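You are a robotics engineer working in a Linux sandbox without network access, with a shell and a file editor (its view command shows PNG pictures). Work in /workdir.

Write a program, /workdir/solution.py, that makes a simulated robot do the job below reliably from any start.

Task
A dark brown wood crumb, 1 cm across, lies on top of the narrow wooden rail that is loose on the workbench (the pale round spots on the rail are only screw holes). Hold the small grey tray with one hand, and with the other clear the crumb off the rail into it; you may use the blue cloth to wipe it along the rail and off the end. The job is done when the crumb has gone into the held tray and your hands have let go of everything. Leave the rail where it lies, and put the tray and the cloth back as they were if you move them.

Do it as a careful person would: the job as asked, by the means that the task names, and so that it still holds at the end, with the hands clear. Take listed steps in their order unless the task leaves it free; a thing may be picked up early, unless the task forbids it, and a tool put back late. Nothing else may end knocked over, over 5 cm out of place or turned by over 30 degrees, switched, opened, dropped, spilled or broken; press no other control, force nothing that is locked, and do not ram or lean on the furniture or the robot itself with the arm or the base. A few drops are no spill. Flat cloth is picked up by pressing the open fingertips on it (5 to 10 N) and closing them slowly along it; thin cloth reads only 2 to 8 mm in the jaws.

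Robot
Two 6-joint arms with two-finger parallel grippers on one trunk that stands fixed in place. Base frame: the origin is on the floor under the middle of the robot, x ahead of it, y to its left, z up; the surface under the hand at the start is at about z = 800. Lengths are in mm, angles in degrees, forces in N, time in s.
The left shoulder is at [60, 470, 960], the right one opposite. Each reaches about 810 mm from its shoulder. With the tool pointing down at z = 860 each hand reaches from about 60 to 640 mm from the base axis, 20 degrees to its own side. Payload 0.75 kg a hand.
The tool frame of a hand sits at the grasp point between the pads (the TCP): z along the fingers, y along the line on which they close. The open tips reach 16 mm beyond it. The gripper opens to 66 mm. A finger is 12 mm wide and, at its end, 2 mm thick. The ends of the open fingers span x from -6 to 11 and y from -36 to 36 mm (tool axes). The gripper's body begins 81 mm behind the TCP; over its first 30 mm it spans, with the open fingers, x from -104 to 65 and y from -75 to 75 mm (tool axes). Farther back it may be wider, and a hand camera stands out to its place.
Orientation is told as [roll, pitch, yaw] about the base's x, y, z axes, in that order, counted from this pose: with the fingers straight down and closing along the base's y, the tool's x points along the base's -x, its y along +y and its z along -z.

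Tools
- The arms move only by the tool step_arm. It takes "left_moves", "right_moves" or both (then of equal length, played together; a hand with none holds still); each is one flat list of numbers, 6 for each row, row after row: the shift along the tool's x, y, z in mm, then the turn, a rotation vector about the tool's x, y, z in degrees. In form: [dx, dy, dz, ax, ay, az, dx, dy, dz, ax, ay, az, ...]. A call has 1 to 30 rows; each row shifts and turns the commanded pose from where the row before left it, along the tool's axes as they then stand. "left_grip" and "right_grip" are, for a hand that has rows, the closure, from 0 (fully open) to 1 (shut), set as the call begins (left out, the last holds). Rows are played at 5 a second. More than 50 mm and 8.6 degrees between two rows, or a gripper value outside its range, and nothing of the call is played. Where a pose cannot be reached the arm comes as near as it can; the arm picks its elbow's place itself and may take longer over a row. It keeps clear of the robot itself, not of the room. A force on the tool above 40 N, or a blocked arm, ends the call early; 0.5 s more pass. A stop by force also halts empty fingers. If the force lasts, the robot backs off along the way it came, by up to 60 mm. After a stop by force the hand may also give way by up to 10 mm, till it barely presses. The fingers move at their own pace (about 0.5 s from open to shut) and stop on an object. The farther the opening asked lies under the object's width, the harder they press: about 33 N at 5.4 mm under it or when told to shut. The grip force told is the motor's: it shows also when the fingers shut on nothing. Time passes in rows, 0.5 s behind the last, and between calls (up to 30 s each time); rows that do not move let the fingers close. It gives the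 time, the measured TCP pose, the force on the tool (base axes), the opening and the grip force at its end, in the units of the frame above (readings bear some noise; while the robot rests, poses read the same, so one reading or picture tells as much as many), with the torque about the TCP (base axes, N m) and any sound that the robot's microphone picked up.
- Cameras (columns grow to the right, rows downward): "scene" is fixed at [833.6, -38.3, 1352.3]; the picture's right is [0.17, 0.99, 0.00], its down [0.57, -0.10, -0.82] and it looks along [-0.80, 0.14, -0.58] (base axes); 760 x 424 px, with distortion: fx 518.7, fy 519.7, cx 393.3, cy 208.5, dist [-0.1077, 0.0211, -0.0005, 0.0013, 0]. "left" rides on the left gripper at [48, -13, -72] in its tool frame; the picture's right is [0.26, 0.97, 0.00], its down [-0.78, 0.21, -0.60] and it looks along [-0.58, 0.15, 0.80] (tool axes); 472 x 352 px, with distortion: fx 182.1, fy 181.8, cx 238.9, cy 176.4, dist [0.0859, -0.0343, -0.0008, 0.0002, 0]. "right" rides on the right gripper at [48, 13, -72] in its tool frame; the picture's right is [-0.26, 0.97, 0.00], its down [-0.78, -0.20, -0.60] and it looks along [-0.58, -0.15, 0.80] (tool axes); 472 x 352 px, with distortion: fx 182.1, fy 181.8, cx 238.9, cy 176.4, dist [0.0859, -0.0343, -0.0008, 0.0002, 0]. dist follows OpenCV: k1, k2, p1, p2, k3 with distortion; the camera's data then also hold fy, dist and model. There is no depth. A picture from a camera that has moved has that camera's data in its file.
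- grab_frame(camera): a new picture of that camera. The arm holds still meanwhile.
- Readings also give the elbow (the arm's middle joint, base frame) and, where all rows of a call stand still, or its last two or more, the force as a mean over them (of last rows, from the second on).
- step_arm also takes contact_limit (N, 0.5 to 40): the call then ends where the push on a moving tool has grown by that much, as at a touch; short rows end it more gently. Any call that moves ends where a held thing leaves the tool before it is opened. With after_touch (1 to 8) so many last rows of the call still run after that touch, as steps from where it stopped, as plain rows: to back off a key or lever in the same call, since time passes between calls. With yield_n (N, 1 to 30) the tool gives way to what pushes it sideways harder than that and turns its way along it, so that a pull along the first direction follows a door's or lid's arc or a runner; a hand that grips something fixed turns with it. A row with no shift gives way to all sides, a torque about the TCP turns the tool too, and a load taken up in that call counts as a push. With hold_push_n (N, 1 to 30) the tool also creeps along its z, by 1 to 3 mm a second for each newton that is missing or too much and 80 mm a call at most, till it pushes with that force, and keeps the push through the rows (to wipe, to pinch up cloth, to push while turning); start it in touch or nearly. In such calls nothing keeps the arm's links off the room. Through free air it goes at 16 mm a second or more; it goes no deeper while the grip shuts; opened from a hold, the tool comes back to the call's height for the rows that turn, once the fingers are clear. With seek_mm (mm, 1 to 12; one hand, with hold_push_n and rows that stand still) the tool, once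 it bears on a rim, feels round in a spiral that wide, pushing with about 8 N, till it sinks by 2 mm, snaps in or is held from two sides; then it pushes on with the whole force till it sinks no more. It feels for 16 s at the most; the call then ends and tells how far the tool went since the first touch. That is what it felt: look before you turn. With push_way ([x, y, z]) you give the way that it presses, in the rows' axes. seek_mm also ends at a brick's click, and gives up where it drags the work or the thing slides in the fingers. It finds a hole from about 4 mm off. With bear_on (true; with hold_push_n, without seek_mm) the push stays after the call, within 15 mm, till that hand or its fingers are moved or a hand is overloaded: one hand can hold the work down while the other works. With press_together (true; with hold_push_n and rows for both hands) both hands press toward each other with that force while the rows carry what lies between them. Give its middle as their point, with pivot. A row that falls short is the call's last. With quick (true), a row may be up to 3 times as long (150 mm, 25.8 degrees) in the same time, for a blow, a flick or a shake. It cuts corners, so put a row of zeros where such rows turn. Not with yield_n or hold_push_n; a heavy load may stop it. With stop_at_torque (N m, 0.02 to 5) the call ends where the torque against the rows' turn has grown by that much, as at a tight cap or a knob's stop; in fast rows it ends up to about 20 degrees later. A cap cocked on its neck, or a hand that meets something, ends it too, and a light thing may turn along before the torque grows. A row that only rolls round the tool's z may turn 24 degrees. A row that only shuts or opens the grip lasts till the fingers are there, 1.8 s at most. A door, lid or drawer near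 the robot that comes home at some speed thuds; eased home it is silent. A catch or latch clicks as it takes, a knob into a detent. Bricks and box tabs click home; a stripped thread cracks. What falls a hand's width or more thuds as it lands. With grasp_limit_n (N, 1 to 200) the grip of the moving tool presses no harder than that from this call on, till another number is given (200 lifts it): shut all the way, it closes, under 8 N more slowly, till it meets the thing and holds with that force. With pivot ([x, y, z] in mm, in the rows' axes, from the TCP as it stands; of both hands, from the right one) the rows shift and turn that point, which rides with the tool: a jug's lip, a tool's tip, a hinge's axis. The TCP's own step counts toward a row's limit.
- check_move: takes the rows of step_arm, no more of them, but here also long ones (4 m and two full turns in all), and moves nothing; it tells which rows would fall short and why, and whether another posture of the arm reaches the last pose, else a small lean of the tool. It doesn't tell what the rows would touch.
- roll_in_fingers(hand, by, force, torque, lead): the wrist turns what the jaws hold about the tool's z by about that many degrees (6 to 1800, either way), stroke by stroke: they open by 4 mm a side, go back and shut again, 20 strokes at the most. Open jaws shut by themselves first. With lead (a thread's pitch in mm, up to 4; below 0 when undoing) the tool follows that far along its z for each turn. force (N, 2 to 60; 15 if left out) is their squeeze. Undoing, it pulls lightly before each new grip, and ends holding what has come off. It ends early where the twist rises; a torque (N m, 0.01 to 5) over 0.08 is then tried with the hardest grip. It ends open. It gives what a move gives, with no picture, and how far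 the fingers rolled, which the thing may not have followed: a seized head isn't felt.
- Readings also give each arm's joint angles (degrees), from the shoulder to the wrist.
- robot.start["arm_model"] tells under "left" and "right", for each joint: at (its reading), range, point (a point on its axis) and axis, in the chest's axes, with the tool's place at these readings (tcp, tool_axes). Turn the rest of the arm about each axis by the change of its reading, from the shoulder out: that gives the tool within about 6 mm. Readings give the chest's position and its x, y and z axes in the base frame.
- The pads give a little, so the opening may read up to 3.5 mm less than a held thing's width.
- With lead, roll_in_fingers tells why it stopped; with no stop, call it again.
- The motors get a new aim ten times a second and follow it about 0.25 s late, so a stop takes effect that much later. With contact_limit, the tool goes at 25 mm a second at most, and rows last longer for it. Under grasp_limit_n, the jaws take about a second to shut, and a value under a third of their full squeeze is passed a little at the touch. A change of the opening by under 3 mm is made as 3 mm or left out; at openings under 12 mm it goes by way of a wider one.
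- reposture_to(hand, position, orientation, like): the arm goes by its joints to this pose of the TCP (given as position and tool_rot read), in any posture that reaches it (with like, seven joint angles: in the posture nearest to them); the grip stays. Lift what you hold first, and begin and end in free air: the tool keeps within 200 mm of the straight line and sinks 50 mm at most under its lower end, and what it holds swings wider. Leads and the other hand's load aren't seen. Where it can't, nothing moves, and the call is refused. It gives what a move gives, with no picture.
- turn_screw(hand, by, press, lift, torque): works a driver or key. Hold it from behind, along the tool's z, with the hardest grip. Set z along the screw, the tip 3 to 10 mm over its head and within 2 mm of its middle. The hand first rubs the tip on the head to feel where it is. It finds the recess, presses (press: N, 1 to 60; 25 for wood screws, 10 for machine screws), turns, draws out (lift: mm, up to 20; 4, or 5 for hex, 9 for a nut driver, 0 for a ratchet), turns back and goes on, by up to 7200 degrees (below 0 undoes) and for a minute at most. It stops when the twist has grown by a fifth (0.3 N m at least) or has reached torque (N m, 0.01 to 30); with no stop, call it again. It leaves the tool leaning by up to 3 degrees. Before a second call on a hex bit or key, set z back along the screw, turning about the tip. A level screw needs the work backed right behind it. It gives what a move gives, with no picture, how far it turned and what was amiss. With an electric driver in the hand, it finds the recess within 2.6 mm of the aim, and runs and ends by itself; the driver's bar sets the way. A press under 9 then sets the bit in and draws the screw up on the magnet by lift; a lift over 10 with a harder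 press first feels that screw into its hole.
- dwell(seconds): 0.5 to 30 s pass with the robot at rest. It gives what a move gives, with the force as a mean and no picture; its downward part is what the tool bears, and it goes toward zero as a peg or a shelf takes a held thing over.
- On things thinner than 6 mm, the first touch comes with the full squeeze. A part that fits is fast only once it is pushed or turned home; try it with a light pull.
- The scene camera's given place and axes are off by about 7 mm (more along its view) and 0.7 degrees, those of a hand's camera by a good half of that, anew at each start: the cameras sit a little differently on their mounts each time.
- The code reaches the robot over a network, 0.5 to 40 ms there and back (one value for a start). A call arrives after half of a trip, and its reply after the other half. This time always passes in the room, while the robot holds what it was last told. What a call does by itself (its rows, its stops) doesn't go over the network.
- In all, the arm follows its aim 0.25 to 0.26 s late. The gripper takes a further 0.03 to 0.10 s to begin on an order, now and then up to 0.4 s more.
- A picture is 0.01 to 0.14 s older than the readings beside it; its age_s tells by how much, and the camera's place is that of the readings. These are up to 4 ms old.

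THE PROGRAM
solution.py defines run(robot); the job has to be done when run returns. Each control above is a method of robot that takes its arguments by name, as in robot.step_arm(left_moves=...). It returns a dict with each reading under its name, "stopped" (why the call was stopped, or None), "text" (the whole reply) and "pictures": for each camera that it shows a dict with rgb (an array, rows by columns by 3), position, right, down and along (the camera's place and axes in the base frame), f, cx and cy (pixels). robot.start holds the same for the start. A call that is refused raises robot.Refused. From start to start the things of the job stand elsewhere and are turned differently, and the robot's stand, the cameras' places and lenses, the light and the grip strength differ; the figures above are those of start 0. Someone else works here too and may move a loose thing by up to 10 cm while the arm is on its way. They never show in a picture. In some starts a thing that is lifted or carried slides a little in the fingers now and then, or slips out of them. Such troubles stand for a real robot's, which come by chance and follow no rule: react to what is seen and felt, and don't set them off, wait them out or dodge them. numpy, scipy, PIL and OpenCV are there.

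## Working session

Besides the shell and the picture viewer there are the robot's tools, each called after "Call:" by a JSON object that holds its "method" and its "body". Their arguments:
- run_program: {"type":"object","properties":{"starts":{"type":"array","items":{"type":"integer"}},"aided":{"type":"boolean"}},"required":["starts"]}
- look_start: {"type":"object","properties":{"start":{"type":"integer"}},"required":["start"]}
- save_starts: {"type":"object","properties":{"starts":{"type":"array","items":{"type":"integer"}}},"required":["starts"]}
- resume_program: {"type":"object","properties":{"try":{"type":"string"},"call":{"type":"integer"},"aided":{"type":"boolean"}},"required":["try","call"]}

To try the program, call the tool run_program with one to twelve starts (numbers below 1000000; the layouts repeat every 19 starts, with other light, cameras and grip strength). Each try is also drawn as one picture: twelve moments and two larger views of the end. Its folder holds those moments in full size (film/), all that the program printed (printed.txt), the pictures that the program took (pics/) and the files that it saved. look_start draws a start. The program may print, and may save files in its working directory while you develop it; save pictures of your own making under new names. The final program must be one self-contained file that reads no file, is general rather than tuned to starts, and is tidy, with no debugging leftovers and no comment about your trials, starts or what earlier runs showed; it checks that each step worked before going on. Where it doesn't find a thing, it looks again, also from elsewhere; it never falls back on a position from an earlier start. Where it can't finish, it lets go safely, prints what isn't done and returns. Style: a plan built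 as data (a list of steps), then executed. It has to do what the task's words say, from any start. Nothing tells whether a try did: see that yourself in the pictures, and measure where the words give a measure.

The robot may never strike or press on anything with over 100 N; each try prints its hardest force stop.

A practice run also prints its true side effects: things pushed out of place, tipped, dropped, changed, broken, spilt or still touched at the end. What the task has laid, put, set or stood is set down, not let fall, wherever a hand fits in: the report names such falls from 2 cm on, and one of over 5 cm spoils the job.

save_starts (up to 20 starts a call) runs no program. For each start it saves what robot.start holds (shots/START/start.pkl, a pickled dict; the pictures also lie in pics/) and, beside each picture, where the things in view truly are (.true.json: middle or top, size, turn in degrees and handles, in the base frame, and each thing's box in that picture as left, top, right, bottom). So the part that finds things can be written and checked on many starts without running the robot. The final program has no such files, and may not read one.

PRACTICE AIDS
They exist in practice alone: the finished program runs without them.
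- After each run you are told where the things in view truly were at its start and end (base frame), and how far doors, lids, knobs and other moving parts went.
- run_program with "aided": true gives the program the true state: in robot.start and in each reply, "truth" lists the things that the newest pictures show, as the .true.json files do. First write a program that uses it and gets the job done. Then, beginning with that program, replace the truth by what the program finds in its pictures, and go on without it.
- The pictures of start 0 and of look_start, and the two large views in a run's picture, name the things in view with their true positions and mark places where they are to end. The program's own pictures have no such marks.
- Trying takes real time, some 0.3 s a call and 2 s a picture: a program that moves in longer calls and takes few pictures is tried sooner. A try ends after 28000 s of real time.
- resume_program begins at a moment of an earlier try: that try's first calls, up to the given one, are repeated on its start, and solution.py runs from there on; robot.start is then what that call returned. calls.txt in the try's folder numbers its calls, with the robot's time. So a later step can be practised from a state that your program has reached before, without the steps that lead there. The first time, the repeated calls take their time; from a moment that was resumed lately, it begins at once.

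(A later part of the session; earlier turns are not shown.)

```bash
cd /workdir; cat dev/lg.sh dev/crop.py dev/env.py dev/replay_tray.py; grep -n -vE '^move' runs/011_start11/log.txt | cut -c1-220 | head -120
```

```text
#!/bin/bash
# lg.sh RUN pattern  -> compact log of all starts of a run
for d in /workdir/runs/$1_start*; do echo "== ${d##*/}"; grep -E "$2" $d/log.txt | sed 's/[()]//g; s/  */ /g; s/\[ /[/g' | cut -c1-${3:-150}; done
# crop.py out cols scale x0 y0 x1 y1 gain files...
import sys,pickle,cv2,numpy as np
out,cols,sc=sys.argv[1],int(sys.argv[2]),float(sys.argv[3]); x0,y0,x1,y1=map(int,sys.argv[4:8]); g=float(sys.argv[8])
ims=[]
for f in sys.argv[9:]:
    im=pickle.load(open(f,'rb'))['pic']['rgb'][y0:y1,x0:x1]
    im=cv2.resize(np.clip(im*g,0,255).astype(np.uint8),None,fx=sc,fy=sc,interpolation=cv2.INTER_CUBIC)
    cv2.putText(im,f.split('start')[-1][:-4],(3,12),0,0.4,(255,255,0),1); ims.append(im)
while len(ims)%cols: ims.append(ims[0]*0)
cv2.imwrite(out,np.vstack([np.hstack(ims[i:i+cols]) for i in range(0,len(ims),cols)])[...,::-1])
import sys, glob, json, os
for f in ('p0_debug','p1_motion','p2_camera','p3_vision','p4_job'): exec(open(f'/workdir/dev/{f}.py').read())
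def start_view(s, side):
    d=pickle.load(open(f'/workdir/shots/{s}/start.pkl','rb'))
    v=View(d['pictures'][side])
    if side=='scene': return v,None,None
    R=Rotation.from_euler('xyz',d[side+'_tool_rot'],degrees=True).as_matrix()@np.diag([-1.,1,-1])
    return v,np.array(d[side+'_position'])+R@TIP,R
def truth(s):
    T={}
    for c in ['scene','left','right']:
        for t in json.load(open(f'/workdir/shots/{s}/pics/000_{c}.true.json'))['things']: T[t['name']]=t
    return T
def tile(ims,cols,path='/tmp/a.png'):
    h=max(i.shape[0] for i in ims); w=max(i.shape[1] for i in ims)
    W=np.zeros((h*((len(ims)+cols-1)//cols),w*cols,3),np.uint8)
    for k,i in enumerate(ims):
        if i.ndim==2: i=np.dstack([i]*3)
        W[h*(k//cols):h*(k//cols)+i.shape[0],w*(k%cols):w*(k%cols)+i.shape[1]]=np.clip(i,0,255)
    cv2.imwrite(path,W[...,::-1])

def log(*a): LOG.append(a)
LOG=[]
def keep(*a): pass
class Fake:
    def __init__(s,start): s.start=start; s.q=[]
    def grab_frame(s,camera): return {'pictures':{camera:s.q.pop()}}
def rig(s):
    rb=Fake(pickle.load(open(f'/workdir/shots/{s}/start.pkl','rb')))
    return {h:HandCamera(Arm(rb,h)) for h in('left','right')}
def feed(cam,d):
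    cam.arm.robot.q.append(d['pic']); cam.arm.width=d['width']; return cam.look()
def show(v,pts=(),sc=1,crop=None,mask=True):
    im=cv2.resize(np.clip(v.rgb*1.3,0,255),None,fx=sc,fy=sc,interpolation=cv2.INTER_CUBIC).clip(0,255).astype(np.uint8)
    if mask: cv2.drawContours(im,cv2.findContours(cv2.resize(v.free,None,fx=sc,fy=sc,interpolation=0),cv2.RETR_LIST,cv2.CHAIN_APPROX_NONE)[0],-1,(0,255,255),1)
    for P,col,r in pts:
        for u in v.project(np.atleast_2d(P)):
            cv2.circle(im,tuple(np.round(((u+.5)*sc-.5)*16).astype(int).tolist()),max(r*16,8),col,1,cv2.LINE_AA,4)
    if crop: im=im[int(crop[1]*sc):int(crop[3]*sc),int(crop[0]*sc):int(crop[2]*sc)]
    return im
exec(open('/workdir/dev/env.py').read())
import re
ims=[]
for run in sys.argv[1:]:
    s=int(run.split('start')[1]); cam=rig(s)['left']; pose=None; out=[]
    for f in sorted(glob.glob(f'/workdir/runs/{run}/v*_left.pkl'))[:6]:
        d=pickle.load(open(f,'rb')); v=feed(cam,d)
        t=[t for t in d['truth'] if t['name']=='screw tray'][0]
        LOG.clear()
        if pose is not None and d['width']<5: pose=pose.shifted(UP*18)
        new=find_tray(v) if pose is None or v.hand.p[2]>1000 else locate_tray(v,pose)
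        sh=[l[1] if l[0]=='locate_tray' else 'F%.2f'%l[2] for l in LOG]
        if new is None: out.append(f'  {f[-12:-9]} None {sh}'); continue
        pose=new
        out.append(f"  {f[-12:-9]} {(pose.p+UP*16-t['centre']).round(0)} {wrap(2*(pose.heading-t['yaw']))/2:.1f} tilt {np.degrees(pose.R[:2,2]).round(1)} {[x if isinstance(x,str) else float(x) for x in sh]}")
    print(run); print('\n'.join(out))
1:STEP find the rail
3:LOOK 1 right  tray [309, 93, 816] -43 0 chip [420, -30, 840] 90 0
4:rail [420.4   5.7 838. ] 92.5
5:STEP find the tray
7:LOOK 2 left  tray [309, 93, 816] -43 0 chip [420, -30, 840] 90 0
8:find_tray 1.19 0.95 [303.2 102.1 795.9] 138.0
9:left rail True [417.   39.2 838. ] 92.5
10:STEP take hold of the tray
11:grip choice [ 63.5 -10.   10. ] -131 merit 27.4
13:LOOK 3 left  tray [309, 93, 816] -43 0 chip [420, -30, 840] 90 0
14:locate_tray 1.0 [309.3  99.  796.8] 137.9 tilt [ 0.4 -2.7]
15:grip left 34.0 -> 34.0
17:LOOK 4 left  tray [309, 93, 816] -43 0 chip [420, -30, 840] 90 0
18:locate_tray 1.0 [307.4  96.3 794.6] 137.5 tilt [-0.1 -2.2]
20:LOOK 5 left  tray [309, 93, 816] -43 0 chip [420, -30, 840] 90 0
21:locate_tray 1.0 [307.2  96.  795.6] 137.5 tilt [-0.1 -2.3]
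23:LOOK 6 left  tray [309, 93, 816] -43 0 chip [420, -30, 840] 90 0
24:locate_tray 0.64 [305.8  94.2 795.1] 137.3 tilt [ 0.2 -2. ]
25:find_tray 0.66 0.64 [306.   93.9 795.7] 137.6
26:grip left 0.0 -> 2.0
28:LOOK 7 left  tray [307, 94, 833] -43 0 chip [420, -30, 840] 90 0
29:in hand 0.52 width 2.0 slid [-0.4 -1.9  0.3] [0.7 0.1 0.2]
30:grip left 34.0 -> 34.0
31:SETBACK the tray is not in the hand
32:STEP find the tray
35:LOOK 8 left  tray [307, 94, 816] -43 0 chip [420, -30, 840] 90 0
36:find_tray 1.17 0.96 [298.7  99.7 795.1] 139.5
37:left rail True [416.3  39.7 838. ] 92.5
38:STEP take hold of the tray
39:grip choice [ 63.5 -10.   10. ] -130 merit 27.4
41:LOOK 9 left  tray [307, 94, 816] -43 0 chip [420, -30, 840] 90 0
42:locate_tray 0.0 [298.7  99.7 795.1] 139.5 tilt [ -9.9 -13.3]
43:find_tray 1.04 1.0 [310.1  97.4 799.5] 138.0
45:LOOK 10 left  tray [307, 94, 816] -43 0 chip [420, -30, 840] 90 0
46:locate_tray 1.0 [305.4  96.6 795.2] 137.4 tilt [ 0.  -2.1]
48:LOOK 11 left  tray [307, 94, 816] -43 0 chip [420, -30, 840] 90 0
49:locate_tray 1.0 [303.8  97.2 794.9] 137.3 tilt [-0.1 -2.4]
51:LOOK 12 left  tray [307, 94, 816] -43 0 chip [420, -30, 840] 90 0
52:locate_tray 0.62 [303.6  94.9 794.9] 137.0 tilt [ 0.1 -1.9]
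53:find_tray 0.64 0.62 [303.7  94.5 795.3] 137.1
54:grip left 0.0 -> 2.0
56:LOOK 13 left  tray [305, 96, 832] -43 1 chip [420, -30, 840] 90 0
57:in hand 0.52 width 2.0 slid [-0.4 -2.  -0.2] [ 1.8 -0.3  0.1]
58:grip left 34.0 -> 34.0
59:SETBACK the tray is not in the hand
60:STEP find the tray
63:LOOK 14 left  tray [305, 96, 816] -43 0 chip [420, -30, 840] 90 0
64:find_tray 1.15 0.94 [299.  104.1 799.9] 139.4
65:left rail True [416.5  38.9 838. ] 92.5
66:STEP take hold of the tray
67:grip choice [ 63.5 -10.   10. ] -130 merit 27.4
69:LOOK 15 left  tray [305, 96, 816] -43 0 chip [420, -30, 840] 90 0
70:locate_tray 0.0 [299.  104.1 799.9] 139.4 tilt [-10.6 -13.9]
71:find_tray 1.08 1.0 [308.8  99.6 799.4] 138.0
73:LOOK 16 left  tray [305, 96, 816] -43 0 chip [420, -30, 840] 90 0
74:locate_tray 1.0 [304.1  98.6 795.1] 137.8 tilt [-0.  -1.8]
76:LOOK 17 left  tray [305, 96, 816] -43 0 chip [420, -30, 840] 90 0
77:locate_tray 1.0 [303.5  99.  795.4] 137.5 tilt [ 0.1 -2.3]
79:LOOK 18 left  tray [305, 96, 816] -43 0 chip [420, -30, 840] 90 0
80:locate_tray 0.62 [302.5  97.2 795.3] 137.2 tilt [ 0.5 -1.4]
81:find_tray 0.66 0.62 [302.7  97.  795.6] 137.4
82:grip left 0.0 -> 2.0
84:LOOK 19 left  tray [303, 98, 832] -43 1 chip [420, -30, 840] 90 0
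85:in hand 0.57 width 2.0 slid [-0.4 -1.9  1.3] [ 1.1 -0.4  0.2]
86:STEP bring the tray to the rail
90:LOOK 20 left  tray [388, 137, 828] -23 1 chip [420, -30, 840] 90 0
91:in hand 0.6 width 2.0 slid [-0.  -0.2  3.5] [-0.8  0.6 -0. ]
92:STEP line the tray up with the rail's end
94:LOOK 21 right  tray [389, 137, 828] -23 1 chip [420, -30, 840] 90 0
95:locate_tray 1.0 [386.6 134.1 803. ] 160.1 tilt [-4.4 -0.2]
96:line up [  9.  -40.7   0. ]
98:LOOK 22 right  tray [397, 98, 827] -23 1 chip [420, -30, 840] 90 0
99:locate_tray 0.88 [396.6  95.3 803.1] 160.1 tilt [-2.1  1. ]
100:line up [-0.8 -1.4  0. ]
101:STEP find the crumb
102:grip right 66.0 -> 66.0
104:LOOK 23 right  tray [397, 98, 827] -23 1 chip [420, -30, 840] 90 0
105:spots [(0.28, ([424.4, -33.4, 840.5])), (0.09, ([ 441.1, -124.1,  840.5])), (0.08, ([431.7,  15.8, 840.5]))] []
106:STEP pinch the crumb
107:grip right 19.0 -> 18.5
108:pinch choice -5 14 14.0
110:LOOK 24 right  tray [397, 98, 827] -23 1 chip [420, -30, 840] 90 0
111:spots [(0.28, ([422.6, -27.8, 840.5])), (0.1, ([435.8, -34. , 840.5])), (0.07, ([435. , -20.5, 840.5]))] []
113:LOOK 25 right  tray [397, 98, 827] -23 1 chip [420, -30, 840] 90 0
114:spots [(0.37, ([421.3, -26.4, 840.5])), (0.17, ([433. , -19.4, 840.5])), (0.09, ([418.9, -48.9, 840.5]))] []
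125:touch [421.7 -28.6 836.3] miss [-0.1 -0.7 -0. ]
126:LOOK 26 right  tray [397, 97, 827] -23 1 chip [420, -30, 840] 90 0
127:touch look 
128:grip right 0.0 -> 4.6
129:LOOK 27 right  tray [397, 97, 827] -23 1 chip [428, -31, 840] 82 1
130:pinched look 
132:STEP set the crumb down in the tray
133:LOOK 28 left  tray [397, 97, 826] -23 1 chip [428, -32, 856] 82 1
134:in hand 0.6 width 2.0 slid [-0.1 -0.4 -0.3] [-1.7 -0.1  0.1]
136:LOOK 29 right  tray [397, 97, 826] -23 1 chip [429, -5, 858] 74 12
137:locate_tray 0.81 [387.5  98.9 804.7] 160.5 tilt [-3.   0.3]
138:STOP right stopped in row 7 (right hand): the held thing left the tool; the commanded pose is now the measured one
140:SETBACK the right hand was stopped on its way
141:LOOK 30 left  tray [396, 97, 826] -23 1 chip [425, -1, 840] -37 96
142:in hand 0.6 width 2.0 slid [ 0.1  0.2 -0.3] [-0.2 -0.  -0.1]
143:STEP find the crumb
145:grip right 66.0 -> 65.7
147:LOOK 31 right  tray [396, 97, 826] -23 1 chip [425, -1, 840] -37 96
148:locate_tray 0.71 [384.5  99.2 785.2] 160.1 tilt [-2.8  1. ]
149:inside [(0.22, ([ 59.9, -23.6,   4.5])), (0.2, ([60. , 28.1,  4.5])), (0.14, ([-61.3,  26.9,   4.5]))]
150:spots [(0.32, ([427. ,  -5.4, 840.5])), (0.09, ([ 440.7, -153.6,  840.5])), (0.06, ([414.6, -70.3, 840.5]))] []
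151:STEP pinch the crumb
152:grip right 19.0 -> 18.8
153:pinch choice -5 14 14.0
155:LOOK 32 right  tray [396, 97, 826] -23 1 chip [425, -1, 840] -37 96
156:spots [(0.3, ([428.7,   2.2, 840.5])), (0.21, ([420.8, -34.8, 840.5])), (0.09, ([418.3, -46.3, 840.5]))] []
158:LOOK 33 right  tray [396, 97, 826] -23 1 chip [425, -1, 840] -37 96
159:spots [(0.42, ([425.5,   2.4, 840.5])), (0.13, ([422.9, -33.8, 840.5])), (0.06, ([419.9, -48. , 840.5]))] []
165:touch [425.4   0.3 846.3] miss [1.8 1.3 0.4]
166:LOOK 34 right  tray [396, 97, 826] -23 1 chip [425, -1, 840] -37 96
167:touch look 
168:grip right 0.0 -> 0.0
169:LOOK 35 right  tray [396, 97, 826] -23 1 chip [425, -1, 840] -37 96
170:pinched look 
171:SETBACK the crumb is not in the fingers
```

```bash
cd /workdir; grep -n -vE '^move' runs/011_start11/log.txt | cut -c1-200 | sed -n '121,200p'; sed -n '106,140p' runs/011_start11/log.txt | cut -c1-200; python3 dev/crop.py /tmp/a.png 4 2.4 150 130 330 290 1.6 runs/011_start11/v02{4,5,6,7,9}_right.pkl runs/011_start11/v03{3,4,5}_right.pkl
```

```text
172:LOOK 36 left  tray [396, 97, 826] -23 1 chip [425, -1, 840] -37 96
173:in hand 0.6 width 2.0 slid [ 0.   0.  -0.4] [-0.6 -0.  -0. ]
174:STEP find the crumb
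176:grip right 66.0 -> 65.3
178:LOOK 37 right  tray [396, 97, 826] -23 1 chip [425, -1, 840] -37 96
179:locate_tray 0.98 [393.6  93.  802.2] 159.6 tilt [-4.8  0.3]
180:inside [(0.35, ([60.4, 29.1,  4.5])), (0.25, ([-54. , -32.5,   4.5])), (0.19, ([-57.4,  41. ,   4.5]))]
181:spots [(0.37, ([427.3,  -3.8, 840.5])), (0.1, ([429.1,  16.8, 840.5])), (0.09, ([ 440.9, -149.7,  840.5]))] []
182:STEP pinch the crumb
183:grip right 19.0 -> 19.1
184:pinch choice -5 14 14.0
186:LOOK 38 right  tray [396, 97, 826] -23 1 chip [425, -1, 840] -37 96
187:spots [(0.29, ([428.4,   2. , 840.5])), (0.19, ([420.9, -35.4, 840.5])), (0.1, ([418.7, -47.2, 840.5]))] []
189:LOOK 39 right  tray [396, 97, 826] -23 1 chip [425, -1, 840] -37 96
190:spots [(0.41, ([425.1,   2.4, 840.5])), (0.19, ([421.9, -33.4, 840.5]))] []
200:touch [425.9   1.5 838.3] miss [-0.9 -0.8 -0.2]
201:LOOK 40 right  tray [396, 97, 825] -23 1 chip [425, -1, 840] -37 96
202:touch look 
203:grip right 0.0 -> 1.0
204:LOOK 41 right  tray [396, 97, 825] -23 1 chip [489, -2, 802] 12 0
205:pinched look 
206:SETBACK the crumb is not in the fingers
207:LOOK 42 left  tray [396, 97, 825] -23 1 chip [489, -2, 802] 12 0
208:in hand 0.6 width 2.0 slid [-0.1 -0.1  0.1] [-0.2  0.   0.1]
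209:STEP find the crumb
211:grip right 66.0 -> 66.0
213:LOOK 43 right  tray [396, 97, 825] -23 1 chip [489, -2, 802] 12 0
214:locate_tray 0.71 [387.  102.3 788.1] 159.6 tilt [-3.  -0.1]
215:inside [(0.21, ([59.7, 28.5,  4.5])), (0.15, ([-61.8,  27.1,   4.5])), (0.12, ([-57.4,  44.5,   4.5]))]
216:spots [(0.1, ([ 441.1, -135.1,  840.5])), (0.08, ([432.6,  16.3, 840.5])), (0.07, ([ 427.3, -134.3,  840.5]))] [(0.9, ([246.9,  -1.8, 802.5])), (0.82, ([493. ,   0.6, 802.5]))]
217:STEP pinch the crumb
218:grip right 19.0 -> 19.1
219:pinch choice -5 14 14.0
221:LOOK 44 right  tray [396, 97, 825] -23 1 chip [489, -2, 802] 12 0
222:spots [] [(0.14, ([395.7,  28.4, 802.5])), (0.1, ([395.7, -19.2, 802.5]))]
223:SETBACK the crumb is not where it was seen
224:LOOK 45 left  tray [396, 97, 825] -23 1 chip [489, -2, 802] 12 0
225:in hand 0.6 width 2.0 slid [ 0.   0.1 -0.5] [-0.6 -0.2 -0.1]
226:STEP find the crumb
228:grip right 66.0 -> 66.0
230:LOOK 46 right  tray [396, 97, 825] -23 1 chip [489, -2, 802] 12 0
231:locate_tray 0.71 [390.5  98.7 793. ] 159.9 tilt [-2.5  0.2]
232:inside [(0.28, ([60.2, 27.9,  4.5])), (0.14, ([ 63.1, -14.5,   4.5])), (0.13, ([-56.1,  27.4,   4.5]))]
233:spots [(0.09, ([429.8,  17.5, 840.5])), (0.08, ([ 443.1, -176.8,  840.5])), (0.07, ([ 427.5, -133.8,  840.5]))] [(0.89, ([247.8,  -5.4, 802.5])), (0.79, ([492.8,   0. , 802.5]))]
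234:STEP pinch the crumb
235:grip right 19.0 -> 18.8
236:pinch choice -5 14 14.0
238:LOOK 47 right  tray [396, 97, 825] -23 1 chip [489, -2, 802] 12 0
239:spots [] [(0.19, ([402. ,  27.1, 802.5])), (0.06, ([383.9,  34.7, 802.5]))]
240:SETBACK the crumb is not where it was seen
241:LOOK 48 left  tray [396, 97, 825] -23 1 chip [489, -2, 802] 12 0
242:in hand 0.6 width 2.0 slid [-0.  -0.2  0.1] [-0.4  0.3  0. ]
243:STEP find the crumb
245:grip right 66.0 -> 66.0
247:LOOK 49 right  tray [396, 97, 825] -23 1 chip [489, -2, 802] 12 0
248:locate_tray 0.8 [394.6  94.  800.6] 159.9 tilt [-2.6  0.9]
249:inside [(0.28, ([60.4, 28.2,  4.5])), (0.19, ([-59.9,  40.8,   4.5])), (0.14, ([-52.1,  27.8,   4.5]))]
250:spots [(0.13, ([430.4,  17.8, 840.5])), (0.08, ([ 439.1, -104.4,  840.5])), (0.08, ([437.6, -53. , 840.5]))] [(0.89, ([248.4,  -6.3, 802.5])), (0.81, ([492.8,  -0.2, 802.5]))]
251:STEP pinch the crumb
252:grip right 19.0 -> 18.8
253:pinch choice -5 14 14.0
255:LOOK 50 right  tray [396, 97, 825] -23 1 chip [489, -2, 802] 12 0
256:spots [] [(0.15, ([401. ,  27.3, 802.5])), (0.06, ([385.1,  34. , 802.5]))]
257:SETBACK the crumb is not where it was seen
258:LOOK 51 left  tray [396, 97, 825] -23 1 chip [489, -2, 802] 12 0
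259:in hand 0.6 width 2.0 slid [ 0.1  0.2 -0.4] [-0.2 -0.1 -0.1]
260:STEP find the crumb
262:grip right 66.0 -> 66.0
264:LOOK 52 right  tray [396, 97, 825] -23 1 chip [489, -2, 802] 12 0
265:locate_tray 0.76 [394.9  93.  801. ] 159.3 tilt [-2.9  5.5]
266:inside [(0.3, ([61.3, 28.4,  4.5])), (0.18, ([-59.6,  40.3,   4.5])), (0.15, ([-54. ,  25.7,   4.5]))]
267:spots [(0.1, ([ 441.3, -142.4,  840.5])), (0.08, ([ 425.8, -240.6,  840.5])), (0.08, ([ 422.1, -182.9,  840.5]))] [(0.83, ([492.7,   0.1, 802.5])), (0.49, ([248.5,  -4.4, 802.5]))]
268:STEP pinch the crumb
269:grip right 19.0 -> 19.5
270:pinch choice -20 22 11.5
272:LOOK 53 right  tray [396, 97, 825] -23 1 chip [489, -2, 802] 12 0
273:spots [(0.05, ([ 440.9, -100.8,  840.5])), (0.05, ([ 426.2, -130. ,  840.5])), (0.04, ([ 426.6, -113.3,  840.5]))] [(0.84, ([489.2,   1.4, 802.5])), (0.44, ([455. ,  80.4, 802.5]))]
275:LOOK 54 right  tray [396, 97, 825] -23 1 chip [489, -2, 802] 12 0
276:spots [] [(0.96, ([485.7,   3. , 802.5])), (0.62, ([437.5,  45.5, 802.5]))]
283:touch [486.3   2.7 806.5] miss [-0.4  0.2 -0.1]
STEP pinch the crumb
grip right 19.0 -> 18.5
pinch choice -5 14 14.0
move right [424.4 -35.3 893. ] err [-1.  -0.3 -0.1] q [ 47.  38.  63.  10.  68. 136.] off [ 0.1  0.3 -0.7 -0.3  0.4  0.3]
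LOOK 24 right  tray [397, 98, 827] -23 1 chip [420, -30, 840] 90 0
spots [(0.28, ([422.6, -27.8, 840.5])), (0.1, ([435.8, -34. , 840.5])), (0.07, ([435. , -20.5, 840.5]))] []
move right [422.5 -29.8 852. ] err [0.7 1.5 2.8] q [ 47.  41.  65.  10.  64. 136.] off [ 0.   0.2 -0.2 -0.2  0.1  0.1]
LOOK 25 right  tray [397, 98, 827] -23 1 chip [420, -30, 840] 90 0
spots [(0.37, ([421.3, -26.4, 840.5])), (0.17, ([433. , -19.4, 840.5])), (0.09, ([418.9, -48.9, 840.5]))] []
move right [421.2 -28.4 855. ] err [0.5 2.2 2.2] q [ 47.  41.  65.  10.  63. 136.] off [-0.1  0.2 -0.  -0.2  0.1 -0. ]
move right [421.2 -28.4 849. ] err [-1.7 -0.1 -2.8] q [ 47.  42.  66.  10.  63. 136.] off [-0.1 -0.   0.  -0.3 -0.  -0.1]
move right [421.2 -28.4 847. ] err [0.4 0.8 4. ] q [ 47.  41.  66.  10.  62. 136.] off [-0.1 -0.   0.  -0.3 -0.  -0.1]
move right [421.2 -28.4 845. ] err [0.3 0.  1.1] q [ 47.  41.  66.  10.  62. 136.] off [-0.1 -0.   0.  -0.3 -0.  -0.1]
move right [421.2 -28.4 843. ] err [-0.4 -0.4 -0.3] q [ 47.  42.  66.  10.  61. 135.] off [-0.1 -0.   0.  -0.3 -0.  -0.1]
move right [421.2 -28.4 841. ] err [-0.4 -0.5  0.3] q [ 47.  42.  66.  10.  61. 136.] off [-0.1 -0.   0.  -0.3 -0.  -0.1]
move right [421.2 -28.4 839. ] err [-0.2 -0.2  0.2] q [ 47.  42.  66.  10.  61. 136.] off [-0.1 -0.   0.  -0.3 -0.  -0.1]
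move right [421.2 -28.4 837. ] err [ 0.5 -0.2 -0.7] q [ 47.  42.  67.  10.  60. 135.] off [-0.1 -0.   0.  -0.3 -0.  -0.1]
move right [421.2 -28.4 835. ] err [ 0.5 -0.2  1.2] q [ 47.  42.  67.  10.  60. 135.] off [-0.1 -0.   0.  -0.3 -0.  -0.1]
move right [421.2 -28.4 833. ] err [ 0.5 -0.2  3.3] q [ 47.  42.  67.  10.  60. 135.] off [-0.1 -0.   0.  -0.3 -0.  -0.1]
touch [421.7 -28.6 836.3] miss [-0.1 -0.7 -0. ]
LOOK 26 right  tray [397, 97, 827] -23 1 chip [420, -30, 840] 90 0
touch look 
grip right 0.0 -> 4.6
LOOK 27 right  tray [397, 97, 827] -23 1 chip [428, -31, 840] 82 1
pinched look 
move right [424.8 -28.6 849.8] err [ 0.  -1.5  2.5] q [ 47.  41.  66.  10.  62. 135.] off [-0.   0.3 -0.3 -0.3  0.1  0.2]
STEP set the crumb down in the tray
LOOK 28 left  tray [397, 97, 826] -23 1 chip [428, -32, 856] 82 1
in hand 0.6 width 2.0 slid [-0.1 -0.4 -0.3] [-1.7 -0.1  0.1]
move right [421.   -2.8 852. ] err [2.1 0.8 1.7] q [ 47.  38.  74.  20.  46. 135.] off [-0.   0.2  0.1 -0.1 -0.2  0. ]
LOOK 29 right  tray [397, 97, 826] -23 1 chip [429, -5, 858] 74 12
locate_tray 0.81 [387.5  98.9 804.7] 160.5 tilt [-3.   0.3]
STOP right stopped in row 7 (right hand): the held thing left the tool; the commanded pose is now the measured one
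move right [414.2  70.8 852.3] err [  4.5 -48.6  -3.6] q [ 49.  41.  69.  18.  48. 138.] off [0. 0. 0. 0. 0. 0.]
SETBACK the right hand was stopped on its way
```

View /tmp/a.png

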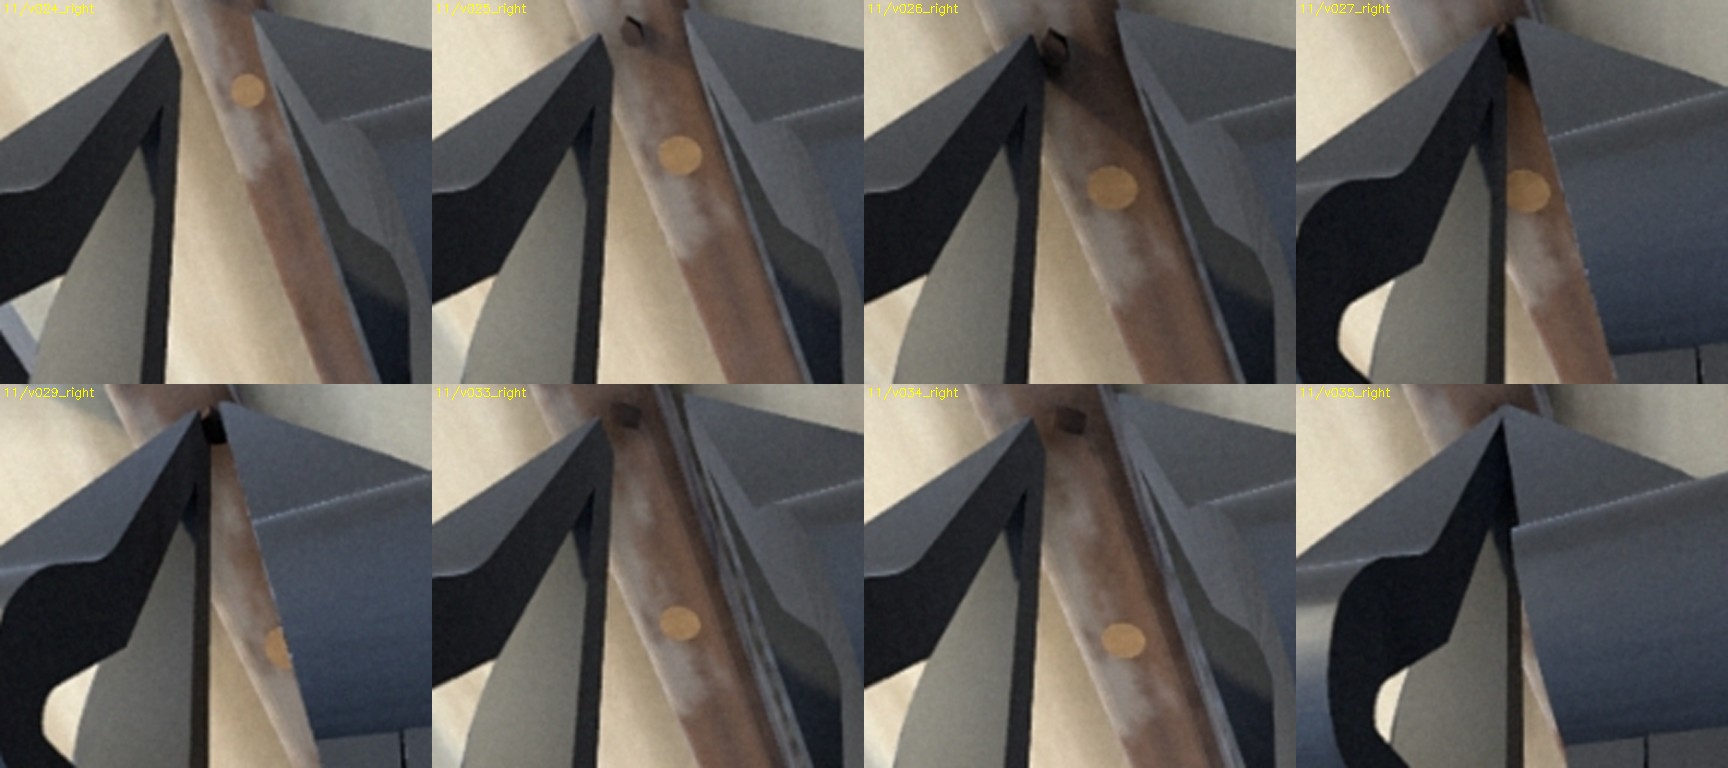

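```bash
cd /workdir; awk '/STEP find the crumb/{f=1} f' runs/011_start5/log.txt | grep -vE '^move' | cut -c1-190 | head -70; echo ======; awk '/STEP find the crumb/{f=1} f' runs/011_start8/log.txt | grep -vE '^move' | cut -c1-190 | head -70
```

```text
STEP find the crumb
grip right 66.0 -> 66.0
LOOK 15 right  tray [397, 104, 827] 95 2 chip [420, -30, 840] 90 0
spots [(0.29, ([418.2, -37.3, 840.5])), (0.15, ([ 415.5, -310.3,  840.5])), (0.08, ([410. , -73.7, 840.5]))] []
STEP pinch the crumb
grip right 19.0 -> 19.1
pinch choice -5 14 14.0
LOOK 16 right  tray [397, 104, 827] 95 2 chip [420, -30, 840] 90 0
spots [(0.39, ([422.1, -38.2, 840.5])), (0.1, ([417.1, -58.5, 840.5])), (0.04, ([425.6,   8.7, 840.5]))] []
LOOK 17 right  tray [397, 103, 827] 95 2 chip [420, -30, 840] 90 0
spots [(0.35, ([424.3, -37.3, 840.5])), (0.14, ([436.1, -27.7, 840.5])), (0.08, ([415.7, -72.9, 840.5]))] []
touch [425.8 -38.2 838.1] miss [-1.1 -1.6 -0.3]
LOOK 18 right  tray [397, 102, 827] 95 2 chip [420, -30, 840] 90 0
touch look 
grip right 0.0 -> 4.6
LOOK 19 right  tray [397, 102, 827] 95 2 chip [420, -30, 841] 77 8
pinched look 
STOP right stopped in row 4 (right hand): the held thing left the tool; the commanded pose is now the measured one
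SETBACK the right hand was stopped on its way
LOOK 20 left  tray [397, 102, 827] 95 2 chip [326, -92, 802] 119 180
in hand 0.67 width 2.0 slid [-4.5 -0.   0.6] [0.5 0.2 0.1]
STEP find the crumb
grip right 66.0 -> 65.7
LOOK 21 right  tray [397, 102, 827] 95 2
locate_tray 1.0 [389.7  95.9 814.2] -83.8 tilt [ 5.4 -0.7]
inside [(0.39, ([-29.3, -40.6,   4.5])), (0.19, ([63.3, 24.8,  4.5])), (0.16, ([64.3, 11.9,  4.5]))]
spots [(0.12, ([ 415.2, -310.5,  840.5])), (0.1, ([417.8,  13.8, 840.5])), (0.08, ([ 413.3, -216. ,  840.5]))] [(0.79, ([ 322.2, -101.5,  802.5])), (0.48, ([604.2,   2. , 802.5]))]
STEP pinch the crumb
grip right 19.0 -> 19.5
pinch choice -5 14 14.0
LOOK 22 right  tray [397, 102, 827] 95 2 chip [307, -135, 802] 118 180
spots [(0.12, ([422.4, -84.7, 840.5])), (0.06, ([421. , -67.7, 840.5])), (0.05, ([ 425.3, -136.1,  840.5]))] [(0.91, ([ 310. , -139.2,  802.5])), (0.19, ([ 403.8, -136.6,  802.5]))]
SETBACK the crumb has moved
LOOK 23 left  tray [397, 102, 827] 95 2 chip [289, -177, 802] 117 180
in hand 0.67 width 2.0 slid [ 0.1 -0.1  0.4] [ 0.4 -0.  -0.1]
STEP pinch the crumb
grip right 19.0 -> 19.5
pinch choice -5 14 14.0
LOOK 24 right  tray [397, 102, 827] 95 2 chip [289, -177, 802] 117 180
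spots [(0.07, ([ 421.4, -182.1,  840.5])), (0.06, ([ 414.6, -140.7,  840.5])), (0.04, ([ 414.5, -115.5,  840.5]))] [(0.9, ([ 289.1, -185.4,  802.5])), (0.21, ([ 401.7, -115.8,  802.5]))]
SETBACK the crumb has moved
LOOK 25 left  tray [397, 102, 827] 95 2 chip [289, -177, 802] 117 180
in hand 0.67 width 2.0 slid [-0.1 -0.   0.4] [0.4 0.1 0.1]
STEP pinch the crumb
grip right 19.0 -> 19.5
pinch choice -5 14 14.0
LOOK 26 right  tray [397, 102, 827] 95 2 chip [289, -177, 802] 117 180
spots [] [(0.86, ([ 288.3, -184.9,  802.5])), (0.08, ([ 403.1, -199.2,  802.5]))]
LOOK 27 right  tray [397, 102, 827] 95 2 chip [289, -177, 802] 117 180
spots [] [(0.86, ([ 290.7, -183.7,  802.5])), (0.11, ([ 399.3, -153.5,  802.5]))]
touch [ 293.6 -184.   800.3] miss [-1.7 -2.9 -0.4]
LOOK 28 right  tray [397, 102, 827] 95 2 chip [289, -177, 802] 117 180
touch look 
grip right 0.0 -> 11.2
LOOK 29 right  tray [397, 102, 827] 95 2 chip [289, -177, 802] 117 180
pinched look 
SETBACK the crumb is not in the fingers
LOOK 30 left  tray [397, 102, 827] 95 2 chip [289, -177, 802] 117 180
in hand 0.67 width 2.0 slid [ 0.1 -0.2  0.7] [ 0.5 -0.3 -0.1]
STEP find the crumb
grip right 66.0 -> 66.0
LOOK 31 right  tray [397, 102, 827] 95 2
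locate_tray 0.95 [390.3  96.  812.2] -83.6 tilt [5.  1.2]
inside [(0.54, ([-27.5, -40.9,   4.5])), (0.19, ([ 47.6, -38.9,   4.5])), (0.19, ([47.2, 39.9,  4.5]))]
LOOK 32 left  tray [397, 102, 827] 95 2
in hand 0.67 width 2.0 slid [-0.  -0.1  0.6] [ 0.5  0.  -0. ]
STEP put the tray back
LOOK 33 left  tray [316, 11, 832] 22 2
in hand 0.67 width 2.0 slid [ 0.5 -0.2 -0.7] [-0.9  0.1 -0.1]
set down True [ 1.3 -1.1 -9.4]
======
STEP find the crumb
grip right 66.0 -> 66.1
LOOK 14 right  tray [376, 64, 836] -99 5 chip [408, -69, 840] 92 0
spots [(0.21, ([414.1, -61.7, 840.5])), (0.15, ([ 413. , -325.1,  840.5])), (0.07, ([ 432.6, -322.1,  840.5]))] []
STEP pinch the crumb
grip right 19.0 -> 19.1
pinch choice -5 14 14.0
LOOK 15 right  tray [376, 64, 836] -99 5 chip [408, -69, 840] 92 0
spots [(0.33, ([410.4, -60.9, 840.5])), (0.08, ([420.7, -48.6, 840.5])), (0.06, ([397.3, -14. , 840.5]))] []
LOOK 16 right  tray [376, 64, 836] -99 5 chip [408, -69, 840] 92 0
spots [(0.45, ([409. , -62.8, 840.5])), (0.11, ([419.1, -52.8, 840.5])), (0.06, ([396.9, -16.1, 840.5]))] []
touch [409.8 -63.9 845.7] miss [0.9 0.2 0.2]
LOOK 17 right  tray [376, 65, 837] -99 5 chip [408, -69, 840] 92 0
touch look 
grip right 0.0 -> 0.0
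LOOK 18 right  tray [376, 65, 837] -99 5 chip [410, -68, 840] 89 0
pinched look 
SETBACK the crumb is not in the fingers
LOOK 19 left  tray [376, 65, 837] -99 5 chip [410, -68, 840] 89 0
in hand 0.69 width 2.0 slid [ 0.1 -0.  -0. ] [ 0.1 -0.1 -1.4]
STEP find the crumb
grip right 66.0 -> 66.1
LOOK 20 right  tray [376, 65, 838] -99 5 chip [410, -68, 840] 89 0
locate_tray 0.86 [383.5  75.8 833.6] 80.4 tilt [-8.3 -2.6]
inside [(0.22, ([-63.3, -39.2,   4.5])), (0.15, ([-49.2,  41.3,   4.5])), (0.07, ([-50.2,   7.9,   4.5]))]
spots [(0.17, ([416.4, -59.3, 840.5])), (0.13, ([ 414.1, -327.1,  840.5])), (0.09, ([403.2, -12.8, 840.5]))] []
STEP pinch the crumb
grip right 19.0 -> 18.6
pinch choice -5 14 14.0
LOOK 21 right  tray [376, 65, 838] -99 5 chip [410, -68, 840] 89 0
spots [(0.29, ([412.5, -59.1, 840.5])), (0.17, ([395.5,   0.3, 840.5])), (0.15, ([399. , -15.6, 840.5]))] []
LOOK 22 right  tray [376, 65, 838] -99 5 chip [410, -68, 840] 89 0
spots [(0.49, ([411.9, -61.8, 840.5])), (0.19, ([397.8,  -1.5, 840.5])), (0.17, ([397.8, -18.1, 840.5]))] []
touch [411.  -63.3 839.9] miss [0.1 1.1 0. ]
LOOK 23 right  tray [376, 65, 839] -99 5 chip [410, -68, 840] 89 0
touch look 
grip right 0.0 -> 4.6
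LOOK 24 right  tray [376, 65, 840] -99 5 chip [415, -69, 841] 85 1
pinched look 
STEP set the crumb down in the tray
LOOK 25 left  tray [377, 65, 840] -99 5 chip [413, -70, 850] 85 1
in hand 0.69 width 2.0 slid [-0.   0.  -0.1] [ 0.1 -0.  -0. ]
LOOK 26 right  tray [377, 65, 840] -99 5 chip [403, -22, 870] 80 11
locate_tray 0.96 [379.6  71.2 830.3] 80.9 tilt [-5.2 -2.7]
LOOK 27 right  tray [377, 65, 840] -99 5 chip [389, 23, 872] 80 11
locate_tray 0.0 [379.6  71.2 830.3] 80.9 tilt [-5.2 -2.7]
find_tray 0.72 0.71 [377.4  83.1 826.2] 81.2
LOOK 28 left  tray [377, 65, 840] -99 5 chip [390, 38, 833] 80 12
in hand 0.69 width 2.0 slid [-0.3  0.   0.2] [ 0.2  0.1 -0.1]
grip right 15.0 -> 14.5
LOOK 29 right  tray [377, 65, 841] -99 5 chip [390, 38, 833] 79 5
locate_tray 0.0 [377.4  83.1 826.2] 81.2 tilt [-0.6 -4. ]
find_tray 0.88 0.0 [376.   76.  826.2] 78.0
inside [(1.03, ([-31.5, -18.6,   4.5])), (0.3, ([15.7, 44.5,  4.5])), (0.19, ([53.4, 19.5,  4.5]))]
STEP put the tray back
LOOK 30 left  tray [427, 107, 829] -94 5 chip [442, 81, 819] 84 5
in hand 0.67 width 2.0 slid [ 0.1 -0.1  0.6] [-0.9 -0.3 -0.1]
set down True [ 2.3 -2.1 -3.1]
grip left 34.0 -> 33.9
LOOK 31 left  tray [434, 104, 816] -94 0 chip [455, 76, 807] 11 92
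locate_tray 1.0 [440.2 110.1 807.4] 93.8 tilt [3.6 4.6]
STEP clear the hands
grip right 66.0 -> 65.8
grip left 66.0 -> 65.8
LOOK 32 left  tray [434, 104, 816] -94 0 chip [455, 76, 807] 11 92
locate_tray 0.0 [442.5 115.2 804.7] 94.1 tilt [0.2 2.4]
find_tray 1.32 1.0 [426.4  97.4 810.6] 92.3
inside [(1.13, ([-27.2, -23.3,   4.5])), (0.44, ([59.1, 37.1,  4.5])), (0.35, ([-58.4, -37.9,   4.5]))]
```

```bash
cd /workdir; python3 dev/crop.py /tmp/a.png 5 3.2 190 110 300 210 1.8 runs/011_start5/v01{7,8,9}_right.pkl runs/011_start5/v02{7,8}_right.pkl runs/011_start8/v0{16,17,22,23,24}_right.pkl runs/011_start11/v0{25,26,27,39,40}_right.pkl; sed -n '/LOOK 16 right/,/LOOK 20 left/p' runs/011_start5/log.txt | cut -c1-120; head -30 runs/011_start8/log.txt | grep LOOK
```

```text
LOOK 16 right  tray [397, 104, 827] 95 2 chip [420, -30, 840] 90 0
spots [(0.39, ([422.1, -38.2, 840.5])), (0.1, ([417.1, -58.5, 840.5])), (0.04, ([425.6,   8.7, 840.5]))] []
move right [422.  -40.2 852. ] err [ 1.6  2.1 -0.4] q [ 47.  40.  68.  10.  62. 137.] off [-0.1 -0.3  0.3 -0.  -0.1 -0. 
LOOK 17 right  tray [397, 103, 827] 95 2 chip [420, -30, 840] 90 0
spots [(0.35, ([424.3, -37.3, 840.5])), (0.14, ([436.1, -27.7, 840.5])), (0.08, ([415.7, -72.9, 840.5]))] []
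move right [424.2 -39.3 855. ] err [-0.1 -1.2  0. ] q [ 46.  40.  68.  10.  63. 137.] off [-0.1 -0.3  0.5  0.1 -0.5 -0.1
move right [424.2 -39.3 849. ] err [1.4 0.3 1.6] q [ 46.  40.  68.  10.  61. 136.] off [ 0.  -0.3  0.5 -0.1 -0.4  0.1]
move right [424.2 -39.3 847. ] err [1.  0.2 0.9] q [ 46.  40.  69.  10.  61. 136.] off [ 0.  -0.3  0.5 -0.1 -0.4  0.1]
move right [424.2 -39.3 845. ] err [0.6 0.3 1.5] q [ 46.  40.  69.  10.  60. 136.] off [ 0.  -0.3  0.5 -0.1 -0.4  0.1]
move right [424.2 -39.3 843. ] err [0.5 0.  0.8] q [ 46.  40.  69.  10.  60. 136.] off [ 0.  -0.3  0.5 -0.1 -0.4  0.1]
move right [424.2 -39.3 841. ] err [-0.1 -0.6 -0.4] q [ 46.  40.  69.  10.  60. 136.] off [ 0.  -0.3  0.5 -0.1 -0.4  0.1
move right [424.2 -39.3 839. ] err [1.3 0.8 0.7] q [ 46.  40.  69.  10.  59. 136.] off [ 0.  -0.3  0.5 -0.1 -0.4  0.1]
move right [424.2 -39.3 837. ] err [1.2 0.7 2.3] q [ 46.  40.  69.  10.  59. 136.] off [ 0.  -0.3  0.5 -0.1 -0.4  0.1]
move right [424.2 -39.3 835. ] err [0.9 0.4 3.1] q [ 46.  41.  69.  10.  59. 136.] off [ 0.  -0.3  0.5 -0.1 -0.4  0.1]
move right [424.2 -39.3 833. ] err [1.7 1.1 5.1] q [ 46.  41.  69.  10.  59. 136.] off [ 0.  -0.3  0.5 -0.1 -0.4  0.1]
touch [425.8 -38.2 838.1] miss [-1.1 -1.6 -0.3]
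LOOK 18 right  tray [397, 102, 827] 95 2 chip [420, -30, 840] 90 0
touch look 
grip right 0.0 -> 4.6
LOOK 19 right  tray [397, 102, 827] 95 2 chip [420, -30, 841] 77 8
pinched look 
STOP right stopped in row 4 (right hand): the held thing left the tool; the commanded pose is now the measured one
move right [423.4 -36.2 850.7] err [-0.2  0.3 -5.4] q [ 47.  40.  69.  10.  60. 137.] off [0. 0. 0. 0. 0. 0.]
SETBACK the right hand was stopped on its way
LOOK 20 left  tray [397, 102, 827] 95 2 chip [326, -92, 802] 119 180
LOOK 1 right  tray [430, 104, 816] -93 0 chip [420, -30, 840] 90 0
LOOK 2 left  tray [430, 104, 816] -93 0 chip [420, -30, 840] 90 0
LOOK 3 left  tray [430, 104, 816] -93 0 chip [420, -30, 840] 90 0
LOOK 4 left  tray [430, 104, 816] -93 0 chip [420, -30, 840] 90 0
LOOK 5 left  tray [430, 104, 816] -93 0 chip [420, -30, 840] 90 0
LOOK 6 left  tray [430, 104, 816] -93 0 chip [420, -30, 840] 90 0
```

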